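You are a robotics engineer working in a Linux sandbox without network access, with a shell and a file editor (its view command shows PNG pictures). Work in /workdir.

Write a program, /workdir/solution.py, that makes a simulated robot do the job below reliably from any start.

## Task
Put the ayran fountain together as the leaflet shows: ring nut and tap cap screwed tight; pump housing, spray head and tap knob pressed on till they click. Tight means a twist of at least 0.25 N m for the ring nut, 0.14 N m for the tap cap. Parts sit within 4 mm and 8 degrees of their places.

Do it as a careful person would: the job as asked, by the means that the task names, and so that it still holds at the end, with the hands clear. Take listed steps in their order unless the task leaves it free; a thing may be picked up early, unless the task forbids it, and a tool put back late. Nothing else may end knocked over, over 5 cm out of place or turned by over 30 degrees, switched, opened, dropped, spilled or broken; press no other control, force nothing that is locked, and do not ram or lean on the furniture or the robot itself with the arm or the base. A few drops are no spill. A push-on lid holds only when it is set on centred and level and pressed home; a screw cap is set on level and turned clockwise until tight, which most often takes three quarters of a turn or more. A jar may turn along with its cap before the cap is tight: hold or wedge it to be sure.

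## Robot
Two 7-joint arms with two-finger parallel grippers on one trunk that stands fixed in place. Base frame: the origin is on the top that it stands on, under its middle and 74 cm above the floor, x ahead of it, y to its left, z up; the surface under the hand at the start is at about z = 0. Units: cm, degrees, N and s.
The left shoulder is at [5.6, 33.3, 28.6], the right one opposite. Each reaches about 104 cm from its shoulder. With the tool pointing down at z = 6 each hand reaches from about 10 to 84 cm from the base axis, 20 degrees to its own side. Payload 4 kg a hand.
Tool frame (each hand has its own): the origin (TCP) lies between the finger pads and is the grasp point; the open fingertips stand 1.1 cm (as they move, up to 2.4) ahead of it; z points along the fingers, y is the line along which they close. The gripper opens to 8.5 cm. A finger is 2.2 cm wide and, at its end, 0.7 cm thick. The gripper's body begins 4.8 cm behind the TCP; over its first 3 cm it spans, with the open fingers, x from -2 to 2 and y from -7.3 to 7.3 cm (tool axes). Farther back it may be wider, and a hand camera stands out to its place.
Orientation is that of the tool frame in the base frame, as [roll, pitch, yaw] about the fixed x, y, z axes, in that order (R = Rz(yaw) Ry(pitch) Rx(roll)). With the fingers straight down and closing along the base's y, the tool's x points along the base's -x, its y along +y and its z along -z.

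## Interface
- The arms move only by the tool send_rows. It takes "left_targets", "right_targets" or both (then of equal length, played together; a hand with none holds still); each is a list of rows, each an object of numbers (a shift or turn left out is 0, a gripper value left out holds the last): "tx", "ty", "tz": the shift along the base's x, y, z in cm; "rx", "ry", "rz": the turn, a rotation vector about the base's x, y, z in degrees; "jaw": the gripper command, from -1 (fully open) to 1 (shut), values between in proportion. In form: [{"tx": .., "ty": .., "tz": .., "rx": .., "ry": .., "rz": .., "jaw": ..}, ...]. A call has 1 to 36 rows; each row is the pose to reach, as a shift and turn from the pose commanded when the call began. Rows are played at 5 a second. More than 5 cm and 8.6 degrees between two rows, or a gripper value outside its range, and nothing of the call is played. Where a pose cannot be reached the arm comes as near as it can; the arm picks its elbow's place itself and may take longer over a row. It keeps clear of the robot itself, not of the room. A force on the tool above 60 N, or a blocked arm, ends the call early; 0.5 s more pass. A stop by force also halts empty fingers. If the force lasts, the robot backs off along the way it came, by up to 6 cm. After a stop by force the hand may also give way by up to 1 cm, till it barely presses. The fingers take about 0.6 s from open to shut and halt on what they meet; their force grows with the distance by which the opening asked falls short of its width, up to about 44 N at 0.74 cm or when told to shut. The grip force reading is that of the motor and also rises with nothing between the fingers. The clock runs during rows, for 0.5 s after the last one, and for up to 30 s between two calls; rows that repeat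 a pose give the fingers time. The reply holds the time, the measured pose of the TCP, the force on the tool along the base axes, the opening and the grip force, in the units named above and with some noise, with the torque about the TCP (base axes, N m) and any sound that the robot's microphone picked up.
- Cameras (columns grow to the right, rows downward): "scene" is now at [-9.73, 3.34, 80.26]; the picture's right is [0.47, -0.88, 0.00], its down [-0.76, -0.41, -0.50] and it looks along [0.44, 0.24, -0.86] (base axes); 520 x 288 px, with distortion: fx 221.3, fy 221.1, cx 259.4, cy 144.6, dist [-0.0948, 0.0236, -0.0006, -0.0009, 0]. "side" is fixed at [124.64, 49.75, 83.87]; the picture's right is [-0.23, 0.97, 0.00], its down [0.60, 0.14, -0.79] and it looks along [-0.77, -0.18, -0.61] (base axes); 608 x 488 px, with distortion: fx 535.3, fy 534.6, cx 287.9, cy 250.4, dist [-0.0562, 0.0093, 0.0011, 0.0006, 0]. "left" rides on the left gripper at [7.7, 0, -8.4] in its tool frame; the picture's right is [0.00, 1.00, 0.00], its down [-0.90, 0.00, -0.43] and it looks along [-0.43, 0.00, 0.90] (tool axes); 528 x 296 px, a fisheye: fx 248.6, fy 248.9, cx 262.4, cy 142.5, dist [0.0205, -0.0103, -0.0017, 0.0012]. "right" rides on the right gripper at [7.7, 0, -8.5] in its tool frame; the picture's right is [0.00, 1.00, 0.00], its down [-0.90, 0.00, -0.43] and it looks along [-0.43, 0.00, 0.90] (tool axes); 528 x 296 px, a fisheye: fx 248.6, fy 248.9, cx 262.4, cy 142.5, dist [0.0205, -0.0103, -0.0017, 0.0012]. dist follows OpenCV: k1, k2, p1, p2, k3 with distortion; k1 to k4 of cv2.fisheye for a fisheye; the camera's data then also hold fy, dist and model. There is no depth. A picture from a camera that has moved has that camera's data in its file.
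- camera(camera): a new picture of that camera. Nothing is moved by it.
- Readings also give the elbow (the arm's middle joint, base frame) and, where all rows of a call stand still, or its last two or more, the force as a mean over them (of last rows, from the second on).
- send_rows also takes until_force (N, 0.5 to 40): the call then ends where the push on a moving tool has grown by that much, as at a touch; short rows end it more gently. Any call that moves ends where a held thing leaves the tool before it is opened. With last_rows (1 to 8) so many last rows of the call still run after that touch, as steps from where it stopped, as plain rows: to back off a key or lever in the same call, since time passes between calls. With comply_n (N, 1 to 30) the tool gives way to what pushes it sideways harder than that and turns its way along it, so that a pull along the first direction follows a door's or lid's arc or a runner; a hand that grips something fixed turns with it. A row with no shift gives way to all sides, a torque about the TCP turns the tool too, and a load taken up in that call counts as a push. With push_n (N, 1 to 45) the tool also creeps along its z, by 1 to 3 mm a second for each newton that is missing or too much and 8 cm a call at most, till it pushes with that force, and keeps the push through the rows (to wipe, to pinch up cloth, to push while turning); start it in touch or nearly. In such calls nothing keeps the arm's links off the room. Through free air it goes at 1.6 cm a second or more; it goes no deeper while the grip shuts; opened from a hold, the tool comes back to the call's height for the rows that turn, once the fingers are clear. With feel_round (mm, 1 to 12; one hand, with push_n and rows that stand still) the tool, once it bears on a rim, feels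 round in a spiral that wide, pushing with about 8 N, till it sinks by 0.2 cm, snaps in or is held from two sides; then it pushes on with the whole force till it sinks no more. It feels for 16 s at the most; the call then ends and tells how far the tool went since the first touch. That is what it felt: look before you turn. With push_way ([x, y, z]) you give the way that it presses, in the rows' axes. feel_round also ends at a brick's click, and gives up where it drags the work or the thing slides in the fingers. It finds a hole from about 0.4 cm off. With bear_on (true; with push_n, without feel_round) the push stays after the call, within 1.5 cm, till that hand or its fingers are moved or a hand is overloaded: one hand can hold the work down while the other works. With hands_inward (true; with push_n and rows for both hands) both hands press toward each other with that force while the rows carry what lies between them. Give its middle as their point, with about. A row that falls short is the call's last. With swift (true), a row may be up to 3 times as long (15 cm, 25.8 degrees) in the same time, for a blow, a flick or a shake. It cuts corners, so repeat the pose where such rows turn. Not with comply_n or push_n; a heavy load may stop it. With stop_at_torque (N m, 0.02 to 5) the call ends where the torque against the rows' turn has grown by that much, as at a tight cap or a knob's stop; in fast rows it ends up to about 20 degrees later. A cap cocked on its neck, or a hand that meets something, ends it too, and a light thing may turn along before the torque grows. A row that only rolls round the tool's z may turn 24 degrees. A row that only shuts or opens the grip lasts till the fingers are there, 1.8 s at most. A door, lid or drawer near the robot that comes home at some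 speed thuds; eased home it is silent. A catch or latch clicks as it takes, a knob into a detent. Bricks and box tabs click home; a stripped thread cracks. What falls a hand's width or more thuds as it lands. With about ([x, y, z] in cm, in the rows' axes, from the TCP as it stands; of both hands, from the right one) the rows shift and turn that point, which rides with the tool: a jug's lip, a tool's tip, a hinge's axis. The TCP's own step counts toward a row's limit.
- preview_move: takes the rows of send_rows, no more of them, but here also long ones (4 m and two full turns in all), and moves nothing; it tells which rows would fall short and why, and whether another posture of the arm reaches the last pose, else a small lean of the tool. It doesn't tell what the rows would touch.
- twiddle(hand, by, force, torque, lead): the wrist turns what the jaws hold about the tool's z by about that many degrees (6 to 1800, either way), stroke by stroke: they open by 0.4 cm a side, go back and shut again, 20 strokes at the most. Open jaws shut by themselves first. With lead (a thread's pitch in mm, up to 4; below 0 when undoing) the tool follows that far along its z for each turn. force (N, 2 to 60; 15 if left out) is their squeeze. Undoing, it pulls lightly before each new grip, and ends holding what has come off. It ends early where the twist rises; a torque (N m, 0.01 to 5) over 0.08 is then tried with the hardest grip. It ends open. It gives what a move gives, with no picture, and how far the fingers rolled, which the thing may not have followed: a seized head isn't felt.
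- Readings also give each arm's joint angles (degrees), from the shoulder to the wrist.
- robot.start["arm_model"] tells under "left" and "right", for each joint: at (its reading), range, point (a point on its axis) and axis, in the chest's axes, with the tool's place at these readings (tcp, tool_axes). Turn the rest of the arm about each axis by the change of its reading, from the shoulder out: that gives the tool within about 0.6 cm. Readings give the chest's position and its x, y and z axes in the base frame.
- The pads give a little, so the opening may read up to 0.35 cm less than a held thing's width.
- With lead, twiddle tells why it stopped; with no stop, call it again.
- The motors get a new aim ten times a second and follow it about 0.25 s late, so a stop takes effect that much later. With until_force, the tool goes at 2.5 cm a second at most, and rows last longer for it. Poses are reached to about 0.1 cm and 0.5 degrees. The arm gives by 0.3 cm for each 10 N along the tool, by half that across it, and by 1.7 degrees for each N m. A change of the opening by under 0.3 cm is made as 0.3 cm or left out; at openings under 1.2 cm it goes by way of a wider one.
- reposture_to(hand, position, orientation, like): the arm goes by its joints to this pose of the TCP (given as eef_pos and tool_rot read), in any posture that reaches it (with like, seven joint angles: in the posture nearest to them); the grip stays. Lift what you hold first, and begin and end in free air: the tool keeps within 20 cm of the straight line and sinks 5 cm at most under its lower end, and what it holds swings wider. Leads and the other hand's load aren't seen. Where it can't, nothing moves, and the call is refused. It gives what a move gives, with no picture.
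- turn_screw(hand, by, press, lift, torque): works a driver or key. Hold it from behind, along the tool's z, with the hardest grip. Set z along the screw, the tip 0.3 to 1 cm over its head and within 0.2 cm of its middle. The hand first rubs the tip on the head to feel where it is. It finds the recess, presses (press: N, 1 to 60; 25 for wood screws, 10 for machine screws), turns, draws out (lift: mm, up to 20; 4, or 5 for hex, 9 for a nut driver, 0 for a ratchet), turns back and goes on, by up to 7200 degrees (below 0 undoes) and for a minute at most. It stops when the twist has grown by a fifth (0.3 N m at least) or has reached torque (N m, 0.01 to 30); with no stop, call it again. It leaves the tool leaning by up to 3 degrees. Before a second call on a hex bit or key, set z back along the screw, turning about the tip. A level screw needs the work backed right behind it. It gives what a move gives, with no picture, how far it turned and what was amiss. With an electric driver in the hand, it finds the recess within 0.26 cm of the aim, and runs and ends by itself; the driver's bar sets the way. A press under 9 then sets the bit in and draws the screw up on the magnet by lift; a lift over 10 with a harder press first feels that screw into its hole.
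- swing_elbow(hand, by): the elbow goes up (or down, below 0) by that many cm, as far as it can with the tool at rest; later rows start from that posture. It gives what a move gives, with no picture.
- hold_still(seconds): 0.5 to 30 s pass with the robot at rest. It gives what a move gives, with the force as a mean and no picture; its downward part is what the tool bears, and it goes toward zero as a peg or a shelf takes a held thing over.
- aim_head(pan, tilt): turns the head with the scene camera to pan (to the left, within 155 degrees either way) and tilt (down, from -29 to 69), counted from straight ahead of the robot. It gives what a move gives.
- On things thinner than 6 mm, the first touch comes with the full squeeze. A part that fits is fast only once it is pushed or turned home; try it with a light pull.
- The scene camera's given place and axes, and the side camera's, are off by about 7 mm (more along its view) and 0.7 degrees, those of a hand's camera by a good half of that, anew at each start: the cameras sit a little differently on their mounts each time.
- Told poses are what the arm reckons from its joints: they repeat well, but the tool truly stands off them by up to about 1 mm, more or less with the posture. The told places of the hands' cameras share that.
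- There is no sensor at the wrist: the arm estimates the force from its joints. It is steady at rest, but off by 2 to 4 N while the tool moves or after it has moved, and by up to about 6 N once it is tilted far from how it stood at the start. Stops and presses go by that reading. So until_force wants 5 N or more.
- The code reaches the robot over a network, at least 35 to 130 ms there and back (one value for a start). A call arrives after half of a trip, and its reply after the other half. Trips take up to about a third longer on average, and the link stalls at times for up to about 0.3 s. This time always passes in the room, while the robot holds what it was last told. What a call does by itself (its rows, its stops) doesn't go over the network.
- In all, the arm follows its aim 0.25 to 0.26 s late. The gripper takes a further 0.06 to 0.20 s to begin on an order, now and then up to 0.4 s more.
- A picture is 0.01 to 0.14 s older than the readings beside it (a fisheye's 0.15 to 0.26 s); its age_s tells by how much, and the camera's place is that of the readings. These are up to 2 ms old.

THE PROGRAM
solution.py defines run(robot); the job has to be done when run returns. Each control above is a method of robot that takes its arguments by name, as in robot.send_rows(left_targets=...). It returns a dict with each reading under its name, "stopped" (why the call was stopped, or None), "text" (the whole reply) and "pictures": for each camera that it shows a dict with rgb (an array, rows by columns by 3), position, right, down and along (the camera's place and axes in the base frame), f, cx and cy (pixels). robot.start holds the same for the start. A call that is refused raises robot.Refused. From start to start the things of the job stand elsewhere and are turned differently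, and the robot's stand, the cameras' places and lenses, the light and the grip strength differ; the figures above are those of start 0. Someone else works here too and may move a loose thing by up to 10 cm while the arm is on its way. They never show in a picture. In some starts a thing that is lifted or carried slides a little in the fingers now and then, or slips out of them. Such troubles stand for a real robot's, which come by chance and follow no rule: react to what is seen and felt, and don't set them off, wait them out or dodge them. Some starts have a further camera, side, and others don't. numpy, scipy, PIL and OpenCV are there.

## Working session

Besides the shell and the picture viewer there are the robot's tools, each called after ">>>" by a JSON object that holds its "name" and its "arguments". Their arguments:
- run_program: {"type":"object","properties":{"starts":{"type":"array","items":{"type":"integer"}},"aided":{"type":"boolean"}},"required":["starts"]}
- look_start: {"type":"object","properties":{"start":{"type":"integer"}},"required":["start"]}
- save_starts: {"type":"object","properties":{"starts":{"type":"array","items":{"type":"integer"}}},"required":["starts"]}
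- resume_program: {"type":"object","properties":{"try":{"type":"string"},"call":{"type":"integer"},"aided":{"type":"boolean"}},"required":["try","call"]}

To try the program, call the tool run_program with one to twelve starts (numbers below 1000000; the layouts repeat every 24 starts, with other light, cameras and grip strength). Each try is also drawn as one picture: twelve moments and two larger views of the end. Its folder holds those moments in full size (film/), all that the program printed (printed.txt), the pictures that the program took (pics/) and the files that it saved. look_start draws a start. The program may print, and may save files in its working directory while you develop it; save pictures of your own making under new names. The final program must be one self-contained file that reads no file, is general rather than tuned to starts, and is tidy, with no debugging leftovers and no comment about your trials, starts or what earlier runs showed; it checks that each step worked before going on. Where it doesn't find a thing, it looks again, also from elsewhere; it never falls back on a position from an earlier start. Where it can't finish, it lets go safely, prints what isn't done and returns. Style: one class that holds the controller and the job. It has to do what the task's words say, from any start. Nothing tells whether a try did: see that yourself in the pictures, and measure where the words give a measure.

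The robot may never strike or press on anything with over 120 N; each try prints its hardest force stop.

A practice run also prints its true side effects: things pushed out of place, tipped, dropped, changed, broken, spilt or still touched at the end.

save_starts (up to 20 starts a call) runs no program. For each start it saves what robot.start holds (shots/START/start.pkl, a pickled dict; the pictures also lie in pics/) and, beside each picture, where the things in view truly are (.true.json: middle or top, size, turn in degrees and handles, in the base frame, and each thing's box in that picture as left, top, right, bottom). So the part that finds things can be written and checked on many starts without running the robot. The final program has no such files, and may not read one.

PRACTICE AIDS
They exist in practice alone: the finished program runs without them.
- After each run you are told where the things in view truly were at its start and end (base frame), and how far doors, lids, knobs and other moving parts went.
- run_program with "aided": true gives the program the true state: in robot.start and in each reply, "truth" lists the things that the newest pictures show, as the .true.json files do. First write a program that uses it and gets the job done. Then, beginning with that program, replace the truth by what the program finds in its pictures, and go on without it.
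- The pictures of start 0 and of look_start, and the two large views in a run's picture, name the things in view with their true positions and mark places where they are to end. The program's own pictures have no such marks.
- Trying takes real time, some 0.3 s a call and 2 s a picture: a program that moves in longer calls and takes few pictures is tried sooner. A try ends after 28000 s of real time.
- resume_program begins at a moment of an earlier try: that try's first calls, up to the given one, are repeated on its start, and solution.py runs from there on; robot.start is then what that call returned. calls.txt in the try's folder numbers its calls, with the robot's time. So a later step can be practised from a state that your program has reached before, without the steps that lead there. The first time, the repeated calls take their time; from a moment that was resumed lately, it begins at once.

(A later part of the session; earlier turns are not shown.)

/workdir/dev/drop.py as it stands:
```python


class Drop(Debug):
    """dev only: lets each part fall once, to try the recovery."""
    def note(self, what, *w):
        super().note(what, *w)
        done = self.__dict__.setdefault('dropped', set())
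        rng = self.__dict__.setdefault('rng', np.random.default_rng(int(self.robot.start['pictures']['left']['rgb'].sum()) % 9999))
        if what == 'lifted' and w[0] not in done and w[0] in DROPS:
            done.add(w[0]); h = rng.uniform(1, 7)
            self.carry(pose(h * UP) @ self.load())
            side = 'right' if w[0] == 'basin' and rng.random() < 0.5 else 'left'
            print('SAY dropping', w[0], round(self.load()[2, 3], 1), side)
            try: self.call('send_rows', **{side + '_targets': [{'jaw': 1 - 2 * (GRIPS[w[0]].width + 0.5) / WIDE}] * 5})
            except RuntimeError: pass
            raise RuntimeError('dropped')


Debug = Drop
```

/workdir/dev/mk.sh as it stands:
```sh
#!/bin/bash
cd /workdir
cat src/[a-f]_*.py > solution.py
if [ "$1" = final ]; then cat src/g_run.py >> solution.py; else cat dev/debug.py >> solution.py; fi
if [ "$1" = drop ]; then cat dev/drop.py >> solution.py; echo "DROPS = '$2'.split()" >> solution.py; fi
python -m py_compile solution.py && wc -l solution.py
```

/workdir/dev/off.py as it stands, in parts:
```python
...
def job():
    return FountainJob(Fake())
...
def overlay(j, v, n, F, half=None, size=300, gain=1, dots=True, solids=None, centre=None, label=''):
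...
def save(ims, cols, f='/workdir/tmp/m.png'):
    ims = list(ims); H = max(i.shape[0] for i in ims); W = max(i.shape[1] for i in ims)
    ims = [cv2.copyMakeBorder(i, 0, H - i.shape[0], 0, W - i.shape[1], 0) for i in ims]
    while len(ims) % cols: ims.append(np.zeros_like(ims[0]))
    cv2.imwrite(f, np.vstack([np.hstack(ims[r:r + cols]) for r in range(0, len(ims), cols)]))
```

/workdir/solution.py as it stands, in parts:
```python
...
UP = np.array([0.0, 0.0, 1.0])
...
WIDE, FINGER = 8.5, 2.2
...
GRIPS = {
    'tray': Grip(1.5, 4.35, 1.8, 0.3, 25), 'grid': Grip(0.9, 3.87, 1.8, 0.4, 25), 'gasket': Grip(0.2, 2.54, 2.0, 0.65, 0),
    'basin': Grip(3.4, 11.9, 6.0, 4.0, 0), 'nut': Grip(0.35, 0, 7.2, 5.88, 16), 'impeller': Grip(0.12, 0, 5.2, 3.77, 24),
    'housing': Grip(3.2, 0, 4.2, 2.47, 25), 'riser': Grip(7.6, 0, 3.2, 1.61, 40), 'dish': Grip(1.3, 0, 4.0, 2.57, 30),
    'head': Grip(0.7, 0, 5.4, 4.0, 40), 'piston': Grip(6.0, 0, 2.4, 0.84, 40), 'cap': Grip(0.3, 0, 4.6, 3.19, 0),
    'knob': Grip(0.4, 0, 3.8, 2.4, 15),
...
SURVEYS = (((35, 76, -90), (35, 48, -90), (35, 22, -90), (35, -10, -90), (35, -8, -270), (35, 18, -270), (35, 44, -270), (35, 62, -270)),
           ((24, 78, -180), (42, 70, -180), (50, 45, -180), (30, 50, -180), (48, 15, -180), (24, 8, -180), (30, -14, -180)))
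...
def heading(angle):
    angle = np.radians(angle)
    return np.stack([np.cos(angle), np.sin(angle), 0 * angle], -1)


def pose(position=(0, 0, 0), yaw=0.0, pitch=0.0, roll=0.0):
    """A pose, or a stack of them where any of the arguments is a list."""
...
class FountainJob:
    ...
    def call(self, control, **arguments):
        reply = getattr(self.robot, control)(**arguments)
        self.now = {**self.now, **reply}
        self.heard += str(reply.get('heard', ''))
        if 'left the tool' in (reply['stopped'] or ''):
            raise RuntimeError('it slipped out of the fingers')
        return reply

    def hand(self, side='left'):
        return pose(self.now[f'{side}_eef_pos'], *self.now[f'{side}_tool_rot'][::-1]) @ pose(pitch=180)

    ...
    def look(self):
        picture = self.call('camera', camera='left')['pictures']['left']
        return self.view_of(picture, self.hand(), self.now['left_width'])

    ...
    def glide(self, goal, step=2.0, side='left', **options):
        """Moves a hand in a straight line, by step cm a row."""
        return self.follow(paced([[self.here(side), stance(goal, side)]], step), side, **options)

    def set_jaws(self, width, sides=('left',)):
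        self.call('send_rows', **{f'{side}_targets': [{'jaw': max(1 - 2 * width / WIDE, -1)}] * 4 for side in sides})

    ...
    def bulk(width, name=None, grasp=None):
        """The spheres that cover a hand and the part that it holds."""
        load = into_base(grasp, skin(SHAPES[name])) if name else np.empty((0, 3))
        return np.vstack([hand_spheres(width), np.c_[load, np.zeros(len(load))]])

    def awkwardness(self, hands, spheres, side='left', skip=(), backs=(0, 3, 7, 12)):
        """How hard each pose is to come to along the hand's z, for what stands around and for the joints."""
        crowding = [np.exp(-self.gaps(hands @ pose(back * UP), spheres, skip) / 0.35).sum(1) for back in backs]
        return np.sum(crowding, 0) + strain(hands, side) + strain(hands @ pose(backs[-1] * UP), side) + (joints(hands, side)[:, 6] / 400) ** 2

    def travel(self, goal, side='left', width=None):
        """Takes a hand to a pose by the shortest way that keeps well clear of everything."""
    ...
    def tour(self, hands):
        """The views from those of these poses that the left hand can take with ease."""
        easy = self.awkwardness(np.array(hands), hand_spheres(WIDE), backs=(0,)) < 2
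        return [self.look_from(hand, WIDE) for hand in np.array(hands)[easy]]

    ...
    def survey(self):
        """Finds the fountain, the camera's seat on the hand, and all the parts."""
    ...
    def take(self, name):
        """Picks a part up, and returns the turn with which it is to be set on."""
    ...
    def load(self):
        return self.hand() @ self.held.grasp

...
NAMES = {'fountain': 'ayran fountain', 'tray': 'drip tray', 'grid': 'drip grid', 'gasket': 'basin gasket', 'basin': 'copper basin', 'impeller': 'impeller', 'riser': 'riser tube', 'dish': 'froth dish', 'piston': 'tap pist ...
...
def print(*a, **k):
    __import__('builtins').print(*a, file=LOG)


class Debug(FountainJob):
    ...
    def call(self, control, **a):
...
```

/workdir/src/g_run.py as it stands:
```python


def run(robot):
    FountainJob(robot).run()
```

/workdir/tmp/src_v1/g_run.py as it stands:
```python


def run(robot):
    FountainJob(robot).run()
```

>>> {"name": "run_program", "arguments": {"starts": [251,254,255,260], "aided": true}}

```text
start 251: the program crashed; ended at 117 s after 63 calls; force stops 0; side effects: none; picture: runs/029_start251/film.png
truly, at the start (base frame, cm): ayran fountain middle [28.1, 26.7, 9.4], turned 96.0 degrees; drip tray middle [49.4, 44.8, 1.1], turned 74.0 degrees; drip grid middle [52.0, 56.3, 1.0], turned 86.0 degrees; basin gasket middle [36.0, 44.3, 0.4], turned 117.0 degrees; copper basin middle [25.2, -2.9, 3.0], turned 76.0 degrees; impeller middle [36.2, 53.3, 0.9], turned 118.0 degrees; riser tube middle [24.5, 47.2, 5.8], turned 95.0 degrees; froth dish middle [29.5, 62.2, 1.7], turned 86.0 degrees; tap piston middle [24.0, 52.8, 4.6], turned 95.0 degrees; ring nut middle [44.2, 55.5, 0.8], turned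 81.0 degrees; pump housing middle [38.7, 71.7, 2.6], turned 90.0 degrees; spray head middle [26.5, 73.1, 1.4], turned 112.0 degrees; tap cap middle [46.4, 68.4, 0.8], turned 92.0 degrees; tap knob middle [38.8, 79.9, 1.2], turned 63.0 degrees; leaflet middle [7.3, 64.5, 13.3], turned 96.0 degrees; drying block middle [24.2, 50.0, 1.4], turned 95.0 degrees
truly, at the end (base frame, cm): ayran fountain middle [28.1, 26.7, 9.4], turned 96.0 degrees; drip tray middle [110.1, -43.2, -72.9], turned -17.0 degrees; drip grid middle [52.0, 56.3, 1.0], turned 86.0 degrees; basin gasket middle [36.0, 44.3, 0.4], turned 117.0 degrees; copper basin middle [25.2, -2.9, 3.0], turned 76.0 degrees; impeller middle [36.2, 53.3, 0.9], turned 118.0 degrees; riser tube middle [24.5, 47.2, 5.8], turned 95.0 degrees; froth dish middle [29.5, 62.2, 1.7], turned 86.0 degrees; tap piston middle [24.0, 52.8, 4.6], turned 95.0 degrees; ring nut middle [44.2, 55.5, 0.8], turned 81.0 degrees; pump housing middle [38.7, 71.7, 2.6], turned 90.0 degrees; spray head middle [26.5, 73.1, 1.4], turned 112.0 degrees; tap cap middle [46.4, 68.4, 0.8], turned 92.0 degrees; tap knob middle [38.8, 79.9, 1.2], turned 63.0 degrees
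Traceback (most recent call last):
  File "solution.py", line 1147, in run
    j.travel(pose(o + 24 * UP, -180), width=WIDE); j.look()
    ~~~~~~~~^^^^^^^^^^^^^^^^^^^^^^^^^^^^^^^^^^^^^
  File "solution.py", line 630, in travel
    self.follow(paced(best, 3.0 if self.held else 4.5), side, width)
    ~~~~~~~~~~~^^^^^^^^^^^^^^^^^^^^^^^^^^^^^^^^^^^^^^^^^^^^^^^^^^^^^
  File "solution.py", line 588, in follow
    raise RuntimeError(f'the {side} hand did not get where it was sent')
RuntimeError: the left hand did not get where it was sent

During handling of the above exception, another exception occurred:

Traceback (most recent call last):
  File "solution.py", line 1150, in run
    print('SAY', n, e); j.held = None; j.glide(pose(8 * UP) @ j.hand(), width=WIDE)
                                       ~~~~~~~^^^^^^^^^^^^^^^^^^^^^^^^^^^^^^^^^^^^^
  File "solution.py", line 593, in glide
    return self.follow(paced([[self.here(side), stance(goal, side)]], step), side, **options)
           ~~~~~~~~~~~^^^^^^^^^^^^^^^^^^^^^^^^^^^^^^^^^^^^^^^^^^^^^^^^^^^^^^^^^^^^^^^^^^^^^^^
  File "solution.py", line 588, in follow
    raise RuntimeError(f'the {side} hand did not get where it was sent')
RuntimeError: the left hand did not get where it was sent

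start 254: the program crashed; ended at 125 s after 66 calls; force stops 0; side effects: none; picture: runs/029_start254/film.png
truly, at the start (base frame, cm): ayran fountain middle [31.4, 26.8, 9.4], turned 91.0 degrees; drip tray middle [48.5, 44.2, 1.1], turned 82.0 degrees; drip grid middle [50.8, 57.9, 1.0], turned 78.0 degrees; basin gasket middle [36.9, 43.1, 0.4], turned 93.0 degrees; copper basin middle [27.5, 0.1, 3.0], turned 83.0 degrees; impeller middle [37.9, 63.5, 0.9], turned 116.0 degrees; riser tube middle [26.5, 44.5, 5.8], turned 91.0 degrees; froth dish middle [28.6, 59.9, 1.7], turned 99.0 degrees; tap piston middle [26.4, 50.1, 4.6], turned 91.0 degrees; ring nut middle [39.4, 52.8, 0.8], turned 114.0 degrees; pump housing middle [39.1, 74.4, 2.6], turned 116.0 degrees; spray head middle [26.7, 72.2, 1.4], turned 84.0 degrees; tap cap middle [50.0, 66.4, 0.8], turned 102.0 degrees; tap knob middle [38.5, 81.1, 1.2], turned 71.0 degrees; drying block middle [26.5, 47.3, 1.4], turned 91.0 degrees; leaflet middle [5.5, 64.8, 13.3], turned 88.0 degrees
truly, at the end (base frame, cm): ayran fountain middle [31.4, 26.8, 9.4], turned 91.0 degrees; drip tray middle [51.0, -20.2, 1.1], turned 99.0 degrees; drip grid middle [50.8, 57.9, 1.0], turned 78.0 degrees; basin gasket middle [36.9, 43.1, 0.4], turned 93.0 degrees; copper basin middle [27.5, 0.1, 3.0], turned 83.0 degrees; impeller middle [37.9, 63.5, 0.9], turned 116.0 degrees; riser tube middle [26.5, 44.5, 5.8], turned 91.0 degrees; froth dish middle [28.6, 59.9, 1.7], turned 99.0 degrees; tap piston middle [26.4, 50.1, 4.6], turned 91.0 degrees; ring nut middle [39.4, 52.8, 0.8], turned 114.0 degrees; pump housing middle [39.1, 74.4, 2.6], turned 116.0 degrees; spray head middle [26.7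, 72.2, 1.4], turned 84.0 degrees; tap cap middle [50.0, 66.4, 0.8], turned 102.0 degrees; tap knob middle [38.5, 81.1, 1.2], turned 71.0 degrees
Traceback (most recent call last):
  File "solution.py", line 1147, in run
    j.travel(pose(o + 24 * UP, -180), width=WIDE); j.look()
    ~~~~~~~~^^^^^^^^^^^^^^^^^^^^^^^^^^^^^^^^^^^^^
  File "solution.py", line 630, in travel
    self.follow(paced(best, 3.0 if self.held else 4.5), side, width)
    ~~~~~~~~~~~^^^^^^^^^^^^^^^^^^^^^^^^^^^^^^^^^^^^^^^^^^^^^^^^^^^^^
  File "solution.py", line 588, in follow
    raise RuntimeError(f'the {side} hand did not get where it was sent')
RuntimeError: the left hand did not get where it was sent

During handling of the above exception, another exception occurred:

Traceback (most recent call last):
  File "solution.py", line 1150, in run
    print('SAY', n, e); j.held = None; j.glide(pose(8 * UP) @ j.hand(), width=WIDE)
                                       ~~~~~~~^^^^^^^^^^^^^^^^^^^^^^^^^^^^^^^^^^^^^
  File "solution.py", line 593, in glide
    return self.follow(paced([[self.here(side), stance(goal, side)]], step), side, **options)
           ~~~~~~~~~~~^^^^^^^^^^^^^^^^^^^^^^^^^^^^^^^^^^^^^^^^^^^^^^^^^^^^^^^^^^^^^^^^^^^^^^^
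  File "solution.py", line 588, in follow
    raise RuntimeError(f'the {side} hand did not get where it was sent')
RuntimeError: the left hand did not get where it was sent

start 255: the program crashed; ended at 108 s after 59 calls; force stops 0; side effects: none; picture: runs/029_start255/film.png
truly, at the start (base frame, cm): ayran fountain middle [31.1, 23.2, 9.4], turned 91.0 degrees; drip tray middle [49.6, 43.3, 1.1], turned 101.0 degrees; drip grid middle [50.5, 60.8, 1.0], turned 75.0 degrees; basin gasket middle [37.4, 39.9, 0.4], turned 99.0 degrees; copper basin middle [25.0, -3.3, 3.0], turned 100.0 degrees; impeller middle [38.3, 61.2, 0.9], turned 81.0 degrees; riser tube middle [25.7, 44.8, 5.8], turned 122.0 degrees; froth dish middle [26.7, 61.7, 1.7], turned 79.0 degrees; tap piston middle [22.8, 49.5, 4.6], turned 122.0 degrees; ring nut middle [39.9, 54.0, 0.8], turned 83.0 degrees; pump housing middle [40.1, 70.5, 2.6], turned 81.0 degrees; spray head middle [28.6, 76.3, 1.4], turned 60.0 degrees; tap cap middle [47.7, 69.9, 0.8], turned 84.0 degrees; tap knob middle [40.3, 79.4, 1.2], turned 97.0 degrees; drying block middle [24.3, 47.2, 1.4], turned 122.0 degrees
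truly, at the end (base frame, cm): ayran fountain middle [31.1, 23.2, 9.4], turned 91.0 degrees; drip tray middle [64.2, -20.9, -72.9], turned 2.0 degrees; drip grid middle [50.5, 60.8, 1.0], turned 75.0 degrees; basin gasket middle [37.4, 39.9, 0.4], turned 99.0 degrees; copper basin middle [25.0, -3.3, 3.0], turned 100.0 degrees; impeller middle [38.3, 61.2, 0.9], turned 81.0 degrees; riser tube middle [25.7, 44.8, 5.8], turned 122.0 degrees; froth dish middle [26.7, 61.7, 1.7], turned 79.0 degrees; tap piston middle [22.8, 49.5, 4.6], turned 122.0 degrees; ring nut middle [39.9, 54.0, 0.8], turned 83.0 degrees; pump housing middle [40.1, 70.5, 2.6], turned 81.0 degrees; spray head middle [28.6, 76.3, 1.4], turned 60.0 degrees; tap cap middle [47.7, 69.9, 0.8], turned 84.0 degrees; tap knob middle [40.3, 79.4, 1.2], turned 97.0 degrees
Traceback (most recent call last):
  File "solution.py", line 1147, in run
    j.travel(pose(o + 24 * UP, -180), width=WIDE); j.look()
    ~~~~~~~~^^^^^^^^^^^^^^^^^^^^^^^^^^^^^^^^^^^^^
  File "solution.py", line 630, in travel
    self.follow(paced(best, 3.0 if self.held else 4.5), side, width)
    ~~~~~~~~~~~^^^^^^^^^^^^^^^^^^^^^^^^^^^^^^^^^^^^^^^^^^^^^^^^^^^^^
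  File "solution.py", line 588, in follow
    raise RuntimeError(f'the {side} hand did not get where it was sent')
RuntimeError: the left hand did not get where it was sent

During handling of the above exception, another exception occurred:

Traceback (most recent call last):
  File "solution.py", line 1150, in run
    print('SAY', n, e); j.held = None; j.glide(pose(8 * UP) @ j.hand(), width=WIDE)
                                       ~~~~~~~^^^^^^^^^^^^^^^^^^^^^^^^^^^^^^^^^^^^^
  File "solution.py", line 593, in glide
    return self.follow(paced([[self.here(side), stance(goal, side)]], step), side, **options)
           ~~~~~~~~~~~^^^^^^^^^^^^^^^^^^^^^^^^^^^^^^^^^^^^^^^^^^^^^^^^^^^^^^^^^^^^^^^^^^^^^^^
  File "solution.py", line 588, in follow
    raise RuntimeError(f'the {side} hand did not get where it was sent')
RuntimeError: the left hand did not get where it was sent

start 260: the program crashed; ended at 109 s after 59 calls; force stops 0; side effects: none; picture: runs/029_start260/film.png
truly, at the start (base frame, cm): ayran fountain middle [32.6, 25.5, 9.4], turned 79.0 degrees; drip tray middle [47.7, 45.1, 1.1], turned 76.0 degrees; drip grid middle [49.6, 56.6, 1.0], turned 73.0 degrees; basin gasket middle [34.4, 42.5, 0.4], turned 97.0 degrees; copper basin middle [32.4, -5.4, 3.0], turned 68.0 degrees; impeller middle [37.9, 64.2, 0.9], turned 101.0 degrees; riser tube middle [23.8, 43.1, 5.8], turned 109.0 degrees; froth dish middle [28.2, 59.0, 1.7], turned 97.0 degrees; tap piston middle [22.0, 48.4, 4.6], turned 109.0 degrees; ring nut middle [38.1, 55.8, 0.8], turned 85.0 degrees; pump housing middle [31.7, 71.8, 2.6], turned 97.0 degrees; spray head middle [23.5, 72.1, 1.4], turned 97.0 degrees; tap cap middle [48.0, 67.8, 0.8], turned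 110.0 degrees; tap knob middle [45.2, 74.6, 1.2], turned 114.0 degrees; drying block middle [22.9, 45.8, 1.4], turned 109.0 degrees
truly, at the end (base frame, cm): ayran fountain middle [32.6, 25.5, 9.4], turned 79.0 degrees; drip tray middle [51.7, -23.4, 1.1], turned 66.0 degrees; drip grid middle [49.6, 56.6, 1.0], turned 73.0 degrees; basin gasket middle [34.4, 42.5, 0.4], turned 97.0 degrees; copper basin middle [32.4, -5.4, 3.0], turned 68.0 degrees; impeller middle [37.9, 64.2, 0.9], turned 101.0 degrees; riser tube middle [23.8, 43.1, 5.8], turned 109.0 degrees; froth dish middle [28.2, 59.0, 1.7], turned 97.0 degrees; tap piston middle [22.0, 48.4, 4.6], turned 109.0 degrees; ring nut middle [38.1, 55.8, 0.8], turned 85.0 degrees; pump housing middle [31.7, 71.8, 2.6], turned 97.0 degrees; spray head middle [23.5, 72.1, 1.4], turned 97.0 degrees; tap cap middle [48.0, 67.8, 0.8], turned 110.0 degrees; tap knob middle [45.2, 74.6, 1.2], turned 114.0 degrees
Traceback (most recent call last):
  File "solution.py", line 1147, in run
    j.travel(pose(o + 24 * UP, -180), width=WIDE); j.look()
    ~~~~~~~~^^^^^^^^^^^^^^^^^^^^^^^^^^^^^^^^^^^^^
  File "solution.py", line 630, in travel
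    self.follow(paced(best, 3.0 if self.held else 4.5), side, width)
    ~~~~~~~~~~~^^^^^^^^^^^^^^^^^^^^^^^^^^^^^^^^^^^^^^^^^^^^^^^^^^^^^
  File "solution.py", line 588, in follow
    raise RuntimeError(f'the {side} hand did not get where it was sent')
RuntimeError: the left hand did not get where it was sent

During handling of the above exception, another exception occurred:

Traceback (most recent call last):
  File "solution.py", line 1150, in run
    print('SAY', n, e); j.held = None; j.glide(pose(8 * UP) @ j.hand(), width=WIDE)
                                       ~~~~~~~^^^^^^^^^^^^^^^^^^^^^^^^^^^^^^^^^^^^^
  File "solution.py", line 593, in glide
    return self.follow(paced([[self.here(side), stance(goal, side)]], step), side, **options)
           ~~~~~~~~~~~^^^^^^^^^^^^^^^^^^^^^^^^^^^^^^^^^^^^^^^^^^^^^^^^^^^^^^^^^^^^^^^^^^^^^^^
  File "solution.py", line 588, in follow
    raise RuntimeError(f'the {side} hand did not get where it was sent')
RuntimeError: the left hand did not get where it was sent
```

```bash
cd /workdir && cat > dev/xd.py <<'E'


def run(robot):
    try: go(robot)
    except Exception: print(traceback.format_exc())


def go(robot):
    j = Debug(robot); rng = np.random.default_rng(int(robot.start['pictures']['left']['rgb'].sum()) % 9999)
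    j.survey(); note = j.note; j.note = lambda *a: None
    names = ['tray', 'grid', 'nut', 'impeller', 'housing', 'dish', 'head', 'cap', 'knob', 'riser', 'piston']
    for n in names:
        j.stage = n
        try:
            j.take(n)
            o = j.held.origin[:3, 3] * [1, 1, 0]
            if n in ('riser', 'piston'): o = o + [11, rng.uniform(-2, 8), 0]
            if n == 'tray': o = np.array([46, 2, 0])
            if n == 'grid': o = np.array([46, 47, 0])
            pitch = rng.choice([30, 50, 60])
            hands = pose(o + (13 if n in ('riser', 'piston') else 11) * UP, np.arange(0, 360, 20), pitch)
            j.travel(hands[j.awkwardness(hands, j.bulk(5, n, j.held.grasp)).argmin()])
            try: j.set_jaws(GRIPS[n].width + 2.0)
            except RuntimeError: pass
            j.held = None
            j.call('hold_still', seconds=1.5)
            j.travel(pose(o + 24 * UP, -180), width=WIDE); j.look()
            print('DROP', n, pitch, o.round(1), j.truth[NAMES[n]])
        except RuntimeError as e:
            print('SAY', n, e); j.held = None; j.glide(pose(8 * UP) @ j.hand(), width=WIDE)
    j.stage = 'tour'
    j.tour([pose((x, y, 36), yaw) for x, y, yaw in SURVEYS[0]])
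    for n in names:
        j.stage = 'near' + n
        c = np.array(j.truth[NAMES[n]]['centre']) * [1, 1, 0]
        try:
            j.tour([pose(c + 20 * UP + 2 * heading(yaw), yaw) for yaw in (-90, -270)])
        except RuntimeError as e: print(e)
        print('REST', n, j.truth[NAMES[n]])
E
dev/mk.sh && cat dev/xd.py >> solution.py; python -c "
import pickle;d=pickle.load(open('shots/0/start.pkl','rb'));m=d['arm_model']['left'];print([(j['range']) for j in (m['joints'] if 'joints' in m else m)])" 2>&1 | tail -1
```

```text
1127 solution.py
TypeError: string indices must be integers, not 'str'
```

>>> {"name": "run_program", "arguments": {"starts": [251,255,260], "aided": true}}

```text
start 251: the program ran to its end; ended at 114 s after 62 calls; force stops 0; side effects: none; picture: runs/030_start251/film.png
truly, at the start (base frame, cm): ayran fountain middle [28.1, 26.7, 9.4], turned 96.0 degrees; drip tray middle [49.4, 44.8, 1.1], turned 74.0 degrees; drip grid middle [52.0, 56.3, 1.0], turned 86.0 degrees; basin gasket middle [36.0, 44.3, 0.4], turned 117.0 degrees; copper basin middle [25.2, -2.9, 3.0], turned 76.0 degrees; impeller middle [36.2, 53.3, 0.9], turned 118.0 degrees; riser tube middle [24.5, 47.2, 5.8], turned 95.0 degrees; froth dish middle [29.5, 62.2, 1.7], turned 86.0 degrees; tap piston middle [24.0, 52.8, 4.6], turned 95.0 degrees; ring nut middle [44.2, 55.5, 0.8], turned 81.0 degrees; pump housing middle [38.7, 71.7, 2.6], turned 90.0 degrees; spray head middle [26.5, 73.1, 1.4], turned 112.0 degrees; tap cap middle [46.4, 68.4, 0.8], turned 92.0 degrees; tap knob middle [38.8, 79.9, 1.2], turned 63.0 degrees; leaflet middle [7.3, 64.5, 13.3], turned 96.0 degrees; drying block middle [24.2, 50.0, 1.4], turned 95.0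 degrees
truly, at the end (base frame, cm): ayran fountain middle [28.1, 26.7, 9.4], turned 96.0 degrees; drip tray middle [51.9, 5.0, 1.1], turned 114.0 degrees; drip grid middle [52.0, 56.3, 1.0], turned 86.0 degrees; basin gasket middle [36.0, 44.3, 0.4], turned 117.0 degrees; copper basin middle [25.2, -2.9, 3.0], turned 76.0 degrees; impeller middle [36.2, 53.3, 0.9], turned 118.0 degrees; riser tube middle [24.5, 47.2, 5.8], turned 95.0 degrees; froth dish middle [29.5, 62.2, 1.7], turned 86.0 degrees; tap piston middle [24.0, 52.8, 4.6], turned 95.0 degrees; ring nut middle [44.2, 55.5, 0.8], turned 81.0 degrees; pump housing middle [38.7, 71.7, 2.6], turned 90.0 degrees; spray head middle [26.5, 73.1, 1.4], turned 112.0 degrees; tap cap middle [46.4, 68.4, 0.8], turned 92.0 degrees; tap knob middle [38.8, 79.9, 1.2], turned 63.0 degrees

start 255: the program ran to its end; ended at 122 s after 63 calls; force stops 0; side effects: none; picture: runs/030_start255/film.png
truly, at the start (base frame, cm): ayran fountain middle [31.1, 23.2, 9.4], turned 91.0 degrees; drip tray middle [49.6, 43.3, 1.1], turned 101.0 degrees; drip grid middle [50.5, 60.8, 1.0], turned 75.0 degrees; basin gasket middle [37.4, 39.9, 0.4], turned 99.0 degrees; copper basin middle [25.0, -3.3, 3.0], turned 100.0 degrees; impeller middle [38.3, 61.2, 0.9], turned 81.0 degrees; riser tube middle [25.7, 44.8, 5.8], turned 122.0 degrees; froth dish middle [26.7, 61.7, 1.7], turned 79.0 degrees; tap piston middle [22.8, 49.5, 4.6], turned 122.0 degrees; ring nut middle [39.9, 54.0, 0.8], turned 83.0 degrees; pump housing middle [40.1, 70.5, 2.6], turned 81.0 degrees; spray head middle [28.6, 76.3, 1.4], turned 60.0 degrees; tap cap middle [47.7, 69.9, 0.8], turned 84.0 degrees; tap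 knob middle [40.3, 79.4, 1.2], turned 97.0 degrees; drying block middle [24.3, 47.2, 1.4], turned 122.0 degrees
truly, at the end (base frame, cm): ayran fountain middle [31.1, 23.2, 9.4], turned 91.0 degrees; drip tray middle [43.3, -0.9, 1.1], turned -85.0 degrees; drip grid middle [50.5, 60.8, 1.0], turned 75.0 degrees; basin gasket middle [37.4, 39.9, 0.4], turned 99.0 degrees; copper basin middle [24.8, -3.4, 3.0], turned 99.0 degrees; impeller middle [38.3, 61.2, 0.9], turned 81.0 degrees; riser tube middle [25.7, 44.8, 5.8], turned 122.0 degrees; froth dish middle [26.7, 61.7, 1.7], turned 79.0 degrees; tap piston middle [22.8, 49.5, 4.6], turned 122.0 degrees; ring nut middle [39.9, 54.0, 0.8], turned 83.0 degrees; pump housing middle [40.1, 70.5, 2.6], turned 81.0 degrees; spray head middle [28.6, 76.3, 1.4], turned 60.0 degrees; tap cap middle [47.7, 69.9, 0.8], turned 84.0 degrees; tap knob middle [40.3, 79.4, 1.2], turned 97.0 degrees

start 260: the program ran to its end; ended at 113 s after 60 calls; force stops 0; side effects: none; picture: runs/030_start260/film.png
truly, at the start (base frame, cm): ayran fountain middle [32.6, 25.5, 9.4], turned 79.0 degrees; drip tray middle [47.7, 45.1, 1.1], turned 76.0 degrees; drip grid middle [49.6, 56.6, 1.0], turned 73.0 degrees; basin gasket middle [34.4, 42.5, 0.4], turned 97.0 degrees; copper basin middle [32.4, -5.4, 3.0], turned 68.0 degrees; impeller middle [37.9, 64.2, 0.9], turned 101.0 degrees; riser tube middle [23.8, 43.1, 5.8], turned 109.0 degrees; froth dish middle [28.2, 59.0, 1.7], turned 97.0 degrees; tap piston middle [22.0, 48.4, 4.6], turned 109.0 degrees; ring nut middle [38.1, 55.8, 0.8], turned 85.0 degrees; pump housing middle [31.7, 71.8, 2.6], turned 97.0 degrees; spray head middle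 [23.5, 72.1, 1.4], turned 97.0 degrees; tap cap middle [48.0, 67.8, 0.8], turned 110.0 degrees; tap knob middle [45.2, 74.6, 1.2], turned 114.0 degrees; drying block middle [22.9, 45.8, 1.4], turned 109.0 degrees
truly, at the end (base frame, cm): ayran fountain middle [32.6, 25.5, 9.4], turned 79.0 degrees; drip tray middle [44.8, -3.5, 1.1], turned 7.0 degrees; drip grid middle [49.6, 56.6, 1.0], turned 73.0 degrees; basin gasket middle [34.4, 42.5, 0.4], turned 97.0 degrees; copper basin middle [31.8, -5.6, 3.0], turned 69.0 degrees; impeller middle [37.9, 64.2, 0.9], turned 101.0 degrees; riser tube middle [23.8, 43.1, 5.8], turned 109.0 degrees; froth dish middle [28.2, 59.0, 1.7], turned 97.0 degrees; tap piston middle [22.0, 48.4, 4.6], turned 109.0 degrees; ring nut middle [38.1, 55.8, 0.8], turned 85.0 degrees; pump housing middle [31.7, 71.8, 2.6], turned 97.0 degrees; spray head middle [23.5, 72.1, 1.4], turned 97.0 degrees; tap cap middle [48.0, 67.8, 0.8], turned 110.0 degrees; tap knob middle [45.2, 74.6, 1.2], turned 114.0 degrees
```

```bash
cd /workdir && for s in 251 255 260; do tail -22 runs/030_start$s/log.txt | grep -v "^  File\|^    \|^$" | tail -7 | cut -c1-330; echo; done; python -c "
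import pickle;d=pickle.load(open('shots/0/start.pkl','rb'));m=d['arm_model']['left'];print(str(m)[:1200])"
```

```text
[44] found nut [44.2 55.5] err [-0.01 -0.01  0.  ]
[44] found knob [38.8 79.9] err [ 0.04 -0.04  0.  ]
[44] found grid [52.1 56.3] err [ 0.09 -0.01  0.  ] yaw -0.3
DROP tray 30 [46  2  0] {'name': 'drip tray', 'centre': [51.9, 5.0, 1.1], 'size': [9.0, 5.6, 2.2], 'yaw': 114.0, 'tilt': 0, 'foot_top_z': [0.0, 2.2]}
Traceback (most recent call last):
KeyError: 'tray'

[44] found nut [40.  54.1] err [0.09 0.11 0.  ]
[44] found knob [40.4 79.5] err [0.08 0.14 0.  ]
[44] found grid [50.6 61. ] err [0.15 0.17 0.  ] yaw 0.3
DROP tray 60 [46  2  0] {'name': 'drip tray', 'centre': [43.3, -0.9, 1.1], 'size': [9.0, 5.6, 2.2], 'yaw': -85.0, 'tilt': 0, 'foot_top_z': [0.0, 2.2]}
Traceback (most recent call last):
KeyError: 'tray'

[42] found knob [45.1 74.7] err [-0.06  0.14  0.  ]
[42] found grid [49.5 56.7] err [-0.08  0.14  0.  ] yaw -0.4
[53] MOVED copper basin [32.4, -5.4, 3.0] [31.8, -5.6, 3.0] 0
DROP tray 60 [46  2  0] {'name': 'drip tray', 'centre': [44.8, -3.5, 1.1], 'size': [9.0, 5.6, 2.2], 'yaw': 7.0, 'tilt': 0, 'foot_top_z': [0.0, 2.2]}
Traceback (most recent call last):
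KeyError: 'tray'

{'at': [-52.86, 5.62, 21.75, 97.37, -2.12, 77.31, -105.15], 'range': [[-175.0, 175.0], [-126.0, 126.0], [-175.0, 175.0], [2.0, 145.0], [-175.0, 175.0], [-117.0, 117.0], [-175.0, 175.0]], 'point': [[6.0, 33.0, -12.83], [5.57, 33.32, 0.0], [6.31, 35.35, 20.94], [8.17, 36.83, 41.85], [14.06, 56.3, 37.29], [16.75, 66.28, 34.98], [16.77, 66.31, 18.24]], 'axis': [[0.0, 0.0, -1.0], [-0.7971, 0.6038, 0.0], [0.0592, 0.0781, 0.9952], [-0.963, 0.2669, 0.0363], [0.253, 0.9426, -0.2179], [-0.9658, 0.2593, 0.0002], [0.0003, 0.0018, -1.0]], 'slides': [False, False, False, False, False, False, False], 'tcp': [16.78, 66.33, 4.03], 'tool_axes': [[-1.0, -0.0021, -0.0003], [-0.0021, 1.0, 0.0018], [0.0003, 0.0018, -1.0]]}
```

```bash
cd /workdir && python - <<'E'
s=open('dev/xd.py').read()
s=s.replace("            print('DROP', n,","            j.things[n] = pose(np.array(j.truth[NAMES[n]]['centre']) * [1, 1, 0] - 8 * UP * (n in ('riser', 'piston')))\n            print('DROP', n,")
s=s.replace("    names = [","    j.seat = lambda n: j.things['fountain'] @ pose((18, 0, 10))\n    names = [")
s=s.replace("np.array([46, 2, 0])","np.array([48, 6, 0])")
open('dev/xd.py','w').write(s)
E
dev/mk.sh && cat dev/xd.py >> solution.py
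```

```text
1127 solution.py
```

>>> {"name": "run_program", "arguments": {"starts": [251], "aided": true}}

```text
start 251: the program ran to its end; ended at 686 s after 370 calls; force stops 0; side effects: none; picture: runs/031_start251/film.png
truly, at the start (base frame, cm): ayran fountain middle [28.1, 26.7, 9.4], turned 96.0 degrees; drip tray middle [49.4, 44.8, 1.1], turned 74.0 degrees; drip grid middle [52.0, 56.3, 1.0], turned 86.0 degrees; basin gasket middle [36.0, 44.3, 0.4], turned 117.0 degrees; copper basin middle [25.2, -2.9, 3.0], turned 76.0 degrees; impeller middle [36.2, 53.3, 0.9], turned 118.0 degrees; riser tube middle [24.5, 47.2, 5.8], turned 95.0 degrees; froth dish middle [29.5, 62.2, 1.7], turned 86.0 degrees; tap piston middle [24.0, 52.8, 4.6], turned 95.0 degrees; ring nut middle [44.2, 55.5, 0.8], turned 81.0 degrees; pump housing middle [38.7, 71.7, 2.6], turned 90.0 degrees; spray head middle [26.5, 73.1, 1.4], turned 112.0 degrees; tap cap middle [46.4, 68.4, 0.8], turned 92.0 degrees; tap knob middle [38.8, 79.9, 1.2], turned 63.0 degrees; leaflet middle [7.3, 64.5, 13.3], turned 96.0 degrees; drying block middle [24.2, 50.0, 1.4], turned 95.0 degrees
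truly, at the end (base frame, cm):
```

```bash
cd /workdir && grep "DROP\|REST\|SAY\|Error" runs/031_start251/log.txt | sed "s/'name': '[a-z ]*', //" | cut -c1-200
```

```text
DROP tray 30 [48  6  0] {'centre': [52.6, 10.0, 1.1], 'size': [9.0, 5.6, 2.2], 'yaw': 110.0, 'tilt': 0, 'foot_top_z': [0.0, 2.2]}
DROP grid 50 [46 47  0] {'centre': [49.5, 38.1, 1.0], 'size': [8.1, 4.6, 2.0], 'yaw': 35.0, 'tilt': 0, 'foot_top_z': [0.0, 2.0]}
DROP nut 30 [44.2 55.5  0. ] {'centre': [45.6, 61.0, 0.8], 'size': [5.9, 5.9, 1.5], 'yaw': 133.0, 'tilt': 0, 'foot_top_z': [0.0, 1.5]}
DROP impeller 30 [36.2 53.3  0. ] {'centre': [40.9, 60.0, 0.9], 'size': [3.8, 3.8, 1.7], 'yaw': 172.0, 'tilt': 0, 'foot_top_z': [0.0, 1.7]}
DROP housing 50 [38.7 71.6  0. ] {'centre': [42.4, 67.8, 3.4], 'size': [5.4, 5.4, 5.2], 'yaw': 4.0, 'tilt': 19, 'foot_top_z': [0.0, 6.8]}
DROP dish 50 [29.6 62.3  0. ] {'centre': [25.5, 66.0, 1.7], 'size': [9.2, 9.2, 3.4], 'yaw': -174.0, 'tilt': 0, 'foot_top_z': [0.0, 3.4]}
DROP head 50 [26.6 73.1  0. ] {'centre': [25.0, 71.6, 1.8], 'size': [4.0, 4.0, 2.7], 'yaw': -126.0, 'tilt': 141, 'foot_top_z': [-0.9, 4.4]}
DROP cap 50 [46.7 68.5  0. ] {'centre': [48.8, 68.0, 0.8], 'size': [3.3, 3.3, 1.6], 'yaw': 87.0, 'tilt': 0, 'foot_top_z': [0.0, 1.6]}
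DROP knob 60 [38.8 79.9  0. ] {'centre': [42.2, 76.8, 1.2], 'size': [2.4, 2.4, 2.4], 'yaw': -55.0, 'tilt': 180, 'foot_top_z': [0.0, 2.4]}
DROP riser 30 [35.5 53.4  0. ] {'centre': [24.5, 47.2, 5.8], 'size': [2.6, 2.6, 10.5], 'yaw': 95.0, 'tilt': 0, 'foot_top_z': [0.5, 11.0]}
DROP piston 30 [35.1 53.7  0. ] {'centre': [24.0, 52.8, 4.6], 'size': [1.4, 1.4, 8.2], 'yaw': 95.0, 'tilt': 0, 'foot_top_z': [0.5, 8.7]}
REST tray {'centre': [52.6, 10.0, 1.1], 'size': [9.0, 5.6, 2.2], 'yaw': 110.0, 'tilt': 0, 'foot_top_z': [0.0, 2.2]}
REST grid {'centre': [49.5, 38.1, 1.0], 'size': [8.1, 4.6, 2.0], 'yaw': 35.0, 'tilt': 0, 'foot_top_z': [0.0, 2.0]}
REST nut {'centre': [45.6, 61.0, 0.8], 'size': [5.9, 5.9, 1.5], 'yaw': 133.0, 'tilt': 0, 'foot_top_z': [0.0, 1.5]}
REST impeller {'centre': [40.9, 60.0, 0.9], 'size': [3.8, 3.8, 1.7], 'yaw': 172.0, 'tilt': 0, 'foot_top_z': [0.0, 1.7]}
REST housing {'centre': [42.6, 67.6, 2.6], 'size': [5.4, 5.4, 5.2], 'yaw': 3.0, 'tilt': 0, 'foot_top_z': [0.0, 5.3]}
REST dish {'centre': [25.6, 65.5, 1.7], 'size': [9.2, 9.2, 3.4], 'yaw': -175.0, 'tilt': 0, 'foot_top_z': [0.0, 3.4]}
REST head {'centre': [25.0, 71.6, 1.8], 'size': [4.0, 4.0, 2.7], 'yaw': -126.0, 'tilt': 141, 'foot_top_z': [-0.9, 4.4]}
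REST cap {'centre': [48.8, 68.0, 0.8], 'size': [3.3, 3.3, 1.6], 'yaw': 87.0, 'tilt': 0, 'foot_top_z': [0.0, 1.6]}
REST knob {'centre': [42.2, 76.8, 1.2], 'size': [2.4, 2.4, 2.4], 'yaw': -55.0, 'tilt': 180, 'foot_top_z': [0.0, 2.4]}
REST riser {'centre': [24.5, 47.2, 5.8], 'size': [2.6, 2.6, 10.5], 'yaw': 95.0, 'tilt': 0, 'foot_top_z': [0.5, 11.0]}
REST piston {'centre': [24.0, 52.8, 4.6], 'size': [1.4, 1.4, 8.2], 'yaw': 95.0, 'tilt': 0, 'foot_top_z': [0.5, 8.7]}
```

>>> {"name": "run_program", "arguments": {"starts": [255,260,256,257], "aided": true}}

```text
start 255: the program ran to its end; ended at 774 s after 429 calls; force stops 0; side effects: none; picture: runs/032_start255/film.png
truly, at the start (base frame, cm): ayran fountain middle [31.1, 23.2, 9.4], turned 91.0 degrees; drip tray middle [49.6, 43.3, 1.1], turned 101.0 degrees; drip grid middle [50.5, 60.8, 1.0], turned 75.0 degrees; basin gasket middle [37.4, 39.9, 0.4], turned 99.0 degrees; copper basin middle [25.0, -3.3, 3.0], turned 100.0 degrees; impeller middle [38.3, 61.2, 0.9], turned 81.0 degrees; riser tube middle [25.7, 44.8, 5.8], turned 122.0 degrees; froth dish middle [26.7, 61.7, 1.7], turned 79.0 degrees; tap piston middle [22.8, 49.5, 4.6], turned 122.0 degrees; ring nut middle [39.9, 54.0, 0.8], turned 83.0 degrees; pump housing middle [40.1, 70.5, 2.6], turned 81.0 degrees; spray head middle [28.6, 76.3, 1.4], turned 60.0 degrees; tap cap middle [47.7, 69.9, 0.8], turned 84.0 degrees; tap knob middle [40.3, 79.4, 1.2], turned 97.0 degrees; drying block middle [24.3, 47.2, 1.4], turned 122.0 degrees
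truly, at the end (base frame, cm): ayran fountain middle [31.1, 23.2, 9.4], turned 91.0 degrees; drip tray middle [52.2, 2.2, 1.1], turned 75.0 degrees; drip grid middle [38.0, 56.7, 1.0], turned -125.0 degrees; basin gasket middle [37.4, 39.9, 0.4], turned 99.0 degrees; copper basin middle [25.0, -3.3, 3.0], turned 100.0 degrees; impeller middle [27.5, 70.8, 0.9], turned 57.0 degrees; riser tube middle [29.7, 45.3, 1.2], turned 25.0 degrees; froth dish middle [25.1, 64.2, 1.7], turned 135.0 degrees; tap piston middle [32.4, 45.8, 0.7], turned 40.0 degrees; ring nut middle [36.5, 58.1, 0.8], turned 111.0 degrees; pump housing middle [52.1, 79.6, 2.6], turned 33.0 degrees; spray head middle [26.5, 89.0, 1.4], turned 54.0 degrees; tap cap middle [48.2, 81.7, 0.8], turned 44.0 degrees; tap knob middle [45.3, 75.7, 1.2], turned -128.0 degrees; drying block middle [24.2, 47.1, 1.4], turned 122.0 degrees; leaflet middle [0.8, 63.6, 13.3], turned 96.0 degrees

start 260: the program ran to its end; ended at 600 s after 334 calls; force stops 0; side effects: fountain grid on the floor; picture: runs/032_start260/film.png
truly, at the start (base frame, cm): ayran fountain middle [32.6, 25.5, 9.4], turned 79.0 degrees; drip tray middle [47.7, 45.1, 1.1], turned 76.0 degrees; drip grid middle [49.6, 56.6, 1.0], turned 73.0 degrees; basin gasket middle [34.4, 42.5, 0.4], turned 97.0 degrees; copper basin middle [32.4, -5.4, 3.0], turned 68.0 degrees; impeller middle [37.9, 64.2, 0.9], turned 101.0 degrees; riser tube middle [23.8, 43.1, 5.8], turned 109.0 degrees; froth dish middle [28.2, 59.0, 1.7], turned 97.0 degrees; tap piston middle [22.0, 48.4, 4.6], turned 109.0 degrees; ring nut middle [38.1, 55.8, 0.8], turned 85.0 degrees; pump housing middle [31.7, 71.8, 2.6], turned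 97.0 degrees; spray head middle [23.5, 72.1, 1.4], turned 97.0 degrees; tap cap middle [48.0, 67.8, 0.8], turned 110.0 degrees; tap knob middle [45.2, 74.6, 1.2], turned 114.0 degrees; drying block middle [22.9, 45.8, 1.4], turned 109.0 degrees
truly, at the end (base frame, cm):

start 256: the program ran to its end; ended at 660 s after 364 calls; force stops 0; side effects: none; picture: runs/032_start256/film.png
truly, at the start (base frame, cm): ayran fountain middle [32.6, 24.8, 9.4], turned 89.0 degrees; drip tray middle [49.3, 43.6, 1.1], turned 98.0 degrees; drip grid middle [46.4, 57.0, 1.0], turned 80.0 degrees; basin gasket middle [38.7, 41.8, 0.4], turned 89.0 degrees; copper basin middle [30.6, -3.3, 3.0], turned 75.0 degrees; impeller middle [42.1, 65.2, 0.9], turned 102.0 degrees; riser tube middle [28.6, 47.1, 5.8], turned 103.0 degrees; froth dish middle [28.5, 63.3, 1.7], turned 90.0 degrees; tap piston middle [27.3, 52.5, 4.6], turned 103.0 degrees; ring nut middle [38.1, 53.3, 0.8], turned 90.0 degrees; pump housing middle [40.1, 75.6, 2.6], turned 71.0 degrees; spray head middle [32.7, 77.5, 1.4], turned 82.0 degrees; tap cap middle [52.6, 68.3, 0.8], turned 77.0 degrees; tap knob middle [47.8, 78.7, 1.2], turned 87.0 degrees; leaflet middle [9.9, 68.6, 13.3], turned 88.0 degrees; drying block middle [28.0, 49.8, 1.4], turned 103.0 degrees
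truly, at the end (base frame, cm): ayran fountain middle [27.6, 18.1, 9.4], turned 89.0 degrees; drip tray middle [52.3, 10.0, 1.1], turned 103.0 degrees; drip grid middle [42.7, 51.7, 1.0], turned 127.0 degrees; basin gasket middle [38.7, 41.8, 0.4], turned 89.0 degrees; copper basin middle [30.6, -3.3, 3.0], turned 75.0 degrees; impeller middle [42.8, 67.6, 0.9], turned 151.0 degrees; riser tube middle [29.2, 67.1, 1.2], turned 151.0 degrees; froth dish middle [24.5, 69.7, 1.7], turned 150.0 degrees; tap piston middle [35.5, 59.1, 0.7], turned -115.0 degrees; ring nut middle [34.7, 52.3, 0.8], turned 64.0 degrees; pump housing middle [43.8, 84.0, 2.6], turned 115.0 degrees; spray head middle [40.2, 80.4, 1.4], turned 120.0 degrees; tap cap middle [47.3, 70.9, 0.8], turned 165.0 degrees; tap knob middle [53.8, 81.0, 1.2], turned 121.0 degrees; drying block middle [28.0, 49.8, 1.4], turned 103.0 degrees; leaflet middle [9.9, 68.6, 13.3], turned 88.0 degrees

start 257: the program ran to its end; ended at 657 s after 359 calls; force stops 0; side effects: fountain cap on the floor; fountain knob on the floor; picture: runs/032_start257/film.png
truly, at the start (base frame, cm): ayran fountain middle [38.6, 24.7, 9.4], turned 89.0 degrees; drip tray middle [50.2, 47.0, 1.1], turned 91.0 degrees; drip grid middle [50.8, 60.1, 1.0], turned 91.0 degrees; basin gasket middle [37.7, 44.5, 0.4], turned 78.0 degrees; copper basin middle [32.0, -1.8, 3.0], turned 81.0 degrees; impeller middle [38.5, 62.4, 0.9], turned 83.0 degrees; riser tube middle [26.3, 44.8, 5.8], turned 116.0 degrees; froth dish middle [28.5, 61.8, 1.7], turned 85.0 degrees; tap piston middle [23.9, 49.8, 4.6], turned 116.0 degrees; ring nut middle [39.5, 55.5, 0.8], turned 84.0 degrees; pump housing middle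 [38.9, 71.2, 2.6], turned 75.0 degrees; spray head middle [30.0, 77.4, 1.4], turned 111.0 degrees; tap cap middle [52.4, 68.3, 0.8], turned 110.0 degrees; tap knob middle [49.8, 73.9, 1.2], turned 105.0 degrees; leaflet middle [2.9, 62.4, 13.3], turned 71.0 degrees; drying block middle [25.1, 47.3, 1.4], turned 116.0 degrees
truly, at the end (base frame, cm): ayran fountain middle [38.6, 24.7, 9.4], turned 89.0 degrees; drip tray middle [52.8, 9.7, 1.1], turned 112.0 degrees; drip grid middle [44.8, 49.5, 1.0], turned -176.0 degrees; basin gasket middle [37.6, 46.6, 0.4], turned 84.0 degrees; copper basin middle [32.0, -1.8, 3.0], turned 81.0 degrees; impeller middle [30.5, 41.4, 0.9], turned -118.0 degrees; riser tube middle [33.3, 42.9, 1.2], turned -159.0 degrees; froth dish middle [19.8, 64.9, 1.7], turned -157.0 degrees; tap piston middle [30.0, 57.8, 0.7], turned 7.0 degrees; ring nut middle [39.1, 55.0, 0.8], turned -34.0 degrees; pump housing middle [47.7, 63.4, 2.5], turned 90.0 degrees; spray head middle [27.5, 78.4, 1.4], turned 180.0 degrees; tap cap middle [67.2, 69.4, -73.2], turned -124.0 degrees; tap knob middle [98.8, 91.6, -72.8], turned 110.0 degrees; drying block middle [25.0, 47.3, 1.4], turned 115.0 degrees; leaflet middle [2.9, 62.4, 13.3], turned 71.0 degrees
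```

```bash
cd /workdir; for r in runs/032*; do echo $r; grep "REST\|SAY\|Error\|MOVED ayran" $r/log.txt | sed "s/'name': '[a-z ]*', //; s/'size': \[[^]]*\], //" | grep -v "'tilt': 0," | cut -c1-170; done
```

```text
runs/032_start255
SAY nut it is nowhere to be seen
REST grid {'centre': [38.0, 56.7, 1.0], 'yaw': -125.0, 'tilt': 180, 'foot_top_z': [0.0, 2.0]}
REST knob {'centre': [45.3, 75.7, 1.2], 'yaw': -128.0, 'tilt': 90, 'foot_top_z': [-0.5, 2.9]}
REST riser {'centre': [29.7, 45.3, 1.2], 'yaw': 25.0, 'tilt': 94, 'foot_top_z': [-0.6, 3.0]}
REST piston {'centre': [32.4, 45.8, 0.7], 'yaw': 40.0, 'tilt': 90, 'foot_top_z': [0.0, 1.4]}
runs/032_start256
[43] MOVED ayran fountain [32.6, 24.8, 9.4] [27.6, 18.1, 9.4] 0
REST head {'centre': [40.2, 80.4, 1.4], 'yaw': 120.0, 'tilt': 180, 'foot_top_z': [0.0, 2.7]}
REST knob {'centre': [53.8, 81.0, 1.2], 'yaw': 121.0, 'tilt': 180, 'foot_top_z': [0.0, 2.4]}
REST riser {'centre': [29.2, 67.1, 1.2], 'yaw': 151.0, 'tilt': 94, 'foot_top_z': [-1.0, 3.4]}
REST piston {'centre': [35.5, 59.1, 0.7], 'yaw': -115.0, 'tilt': 90, 'foot_top_z': [0.0, 1.4]}
runs/032_start257
REST housing {'centre': [47.7, 63.4, 2.5], 'yaw': 90.0, 'tilt': 123, 'foot_top_z': [-2.0, 7.0]}
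REST knob {'centre': [98.8, 91.6, -72.8], 'yaw': 110.0, 'tilt': 90, 'foot_top_z': [-74.5, -71.1]}
REST riser {'centre': [33.3, 42.9, 1.2], 'yaw': -159.0, 'tilt': 94, 'foot_top_z': [-0.8, 3.2]}
REST piston {'centre': [30.0, 57.8, 0.7], 'yaw': 7.0, 'tilt': 90, 'foot_top_z': [-0.3, 1.7]}
runs/032_start260
SAY grid it slipped out of the fingers
SAY impeller it slipped out of the fingers
REST head {'centre': [23.6, 77.1, 1.7], 'yaw': -84.0, 'tilt': 57, 'foot_top_z': [-1.0, 4.4]}
REST cap {'centre': [47.1, 69.3, 9.9], 'yaw': -174.0, 'tilt': 60, 'foot_top_z': [7.5, 12.3]}
```

```bash
cd /workdir/dev && cat > x5.py <<'E'
from off import *
ims=[]
L=[('031_start251','head'),('031_start251','knob'),('032_start255','grid'),('032_start255','knob'),('032_start255','riser'),('032_start255','piston'),('032_start256','head'),('032_start256','riser'),('032_start256','piston'),('032_start257','housing'),('032_start257','riser'),('032_start260','head')]
for run,n in L:
    j=job(); vs=load(j,run+'/p*_near'+n); j.things={}
    for v in vs[:2]:
        c=np.array(v.d['truth'][NAMES[n]]['centre'])
        ims.append(overlay(j,v,n,pose(c),half=70 if n in('riser','piston','grid') else 36,size=200,dots=False,centre=(0,0,0),label=run[-3:]+n+str(v.d['truth'][NAMES[n]]['tilt'])))
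j=job(); 
for v in load(j,'028_start132/p12[2389]_cap')+load(j,'028_start132/p130_cap'):
    c=np.array(v.d['truth'][NAMES['cap']]['centre']); j.things={}
    ims.append(overlay(j,v,'cap',pose(c),half=50,size=200,dots=False,centre=(0,0,0),label='cap'+str(v.d['truth'][NAMES['cap']]['tilt'])))
save(ims,6)
E
python x5.py
```

```text
(no output)
```

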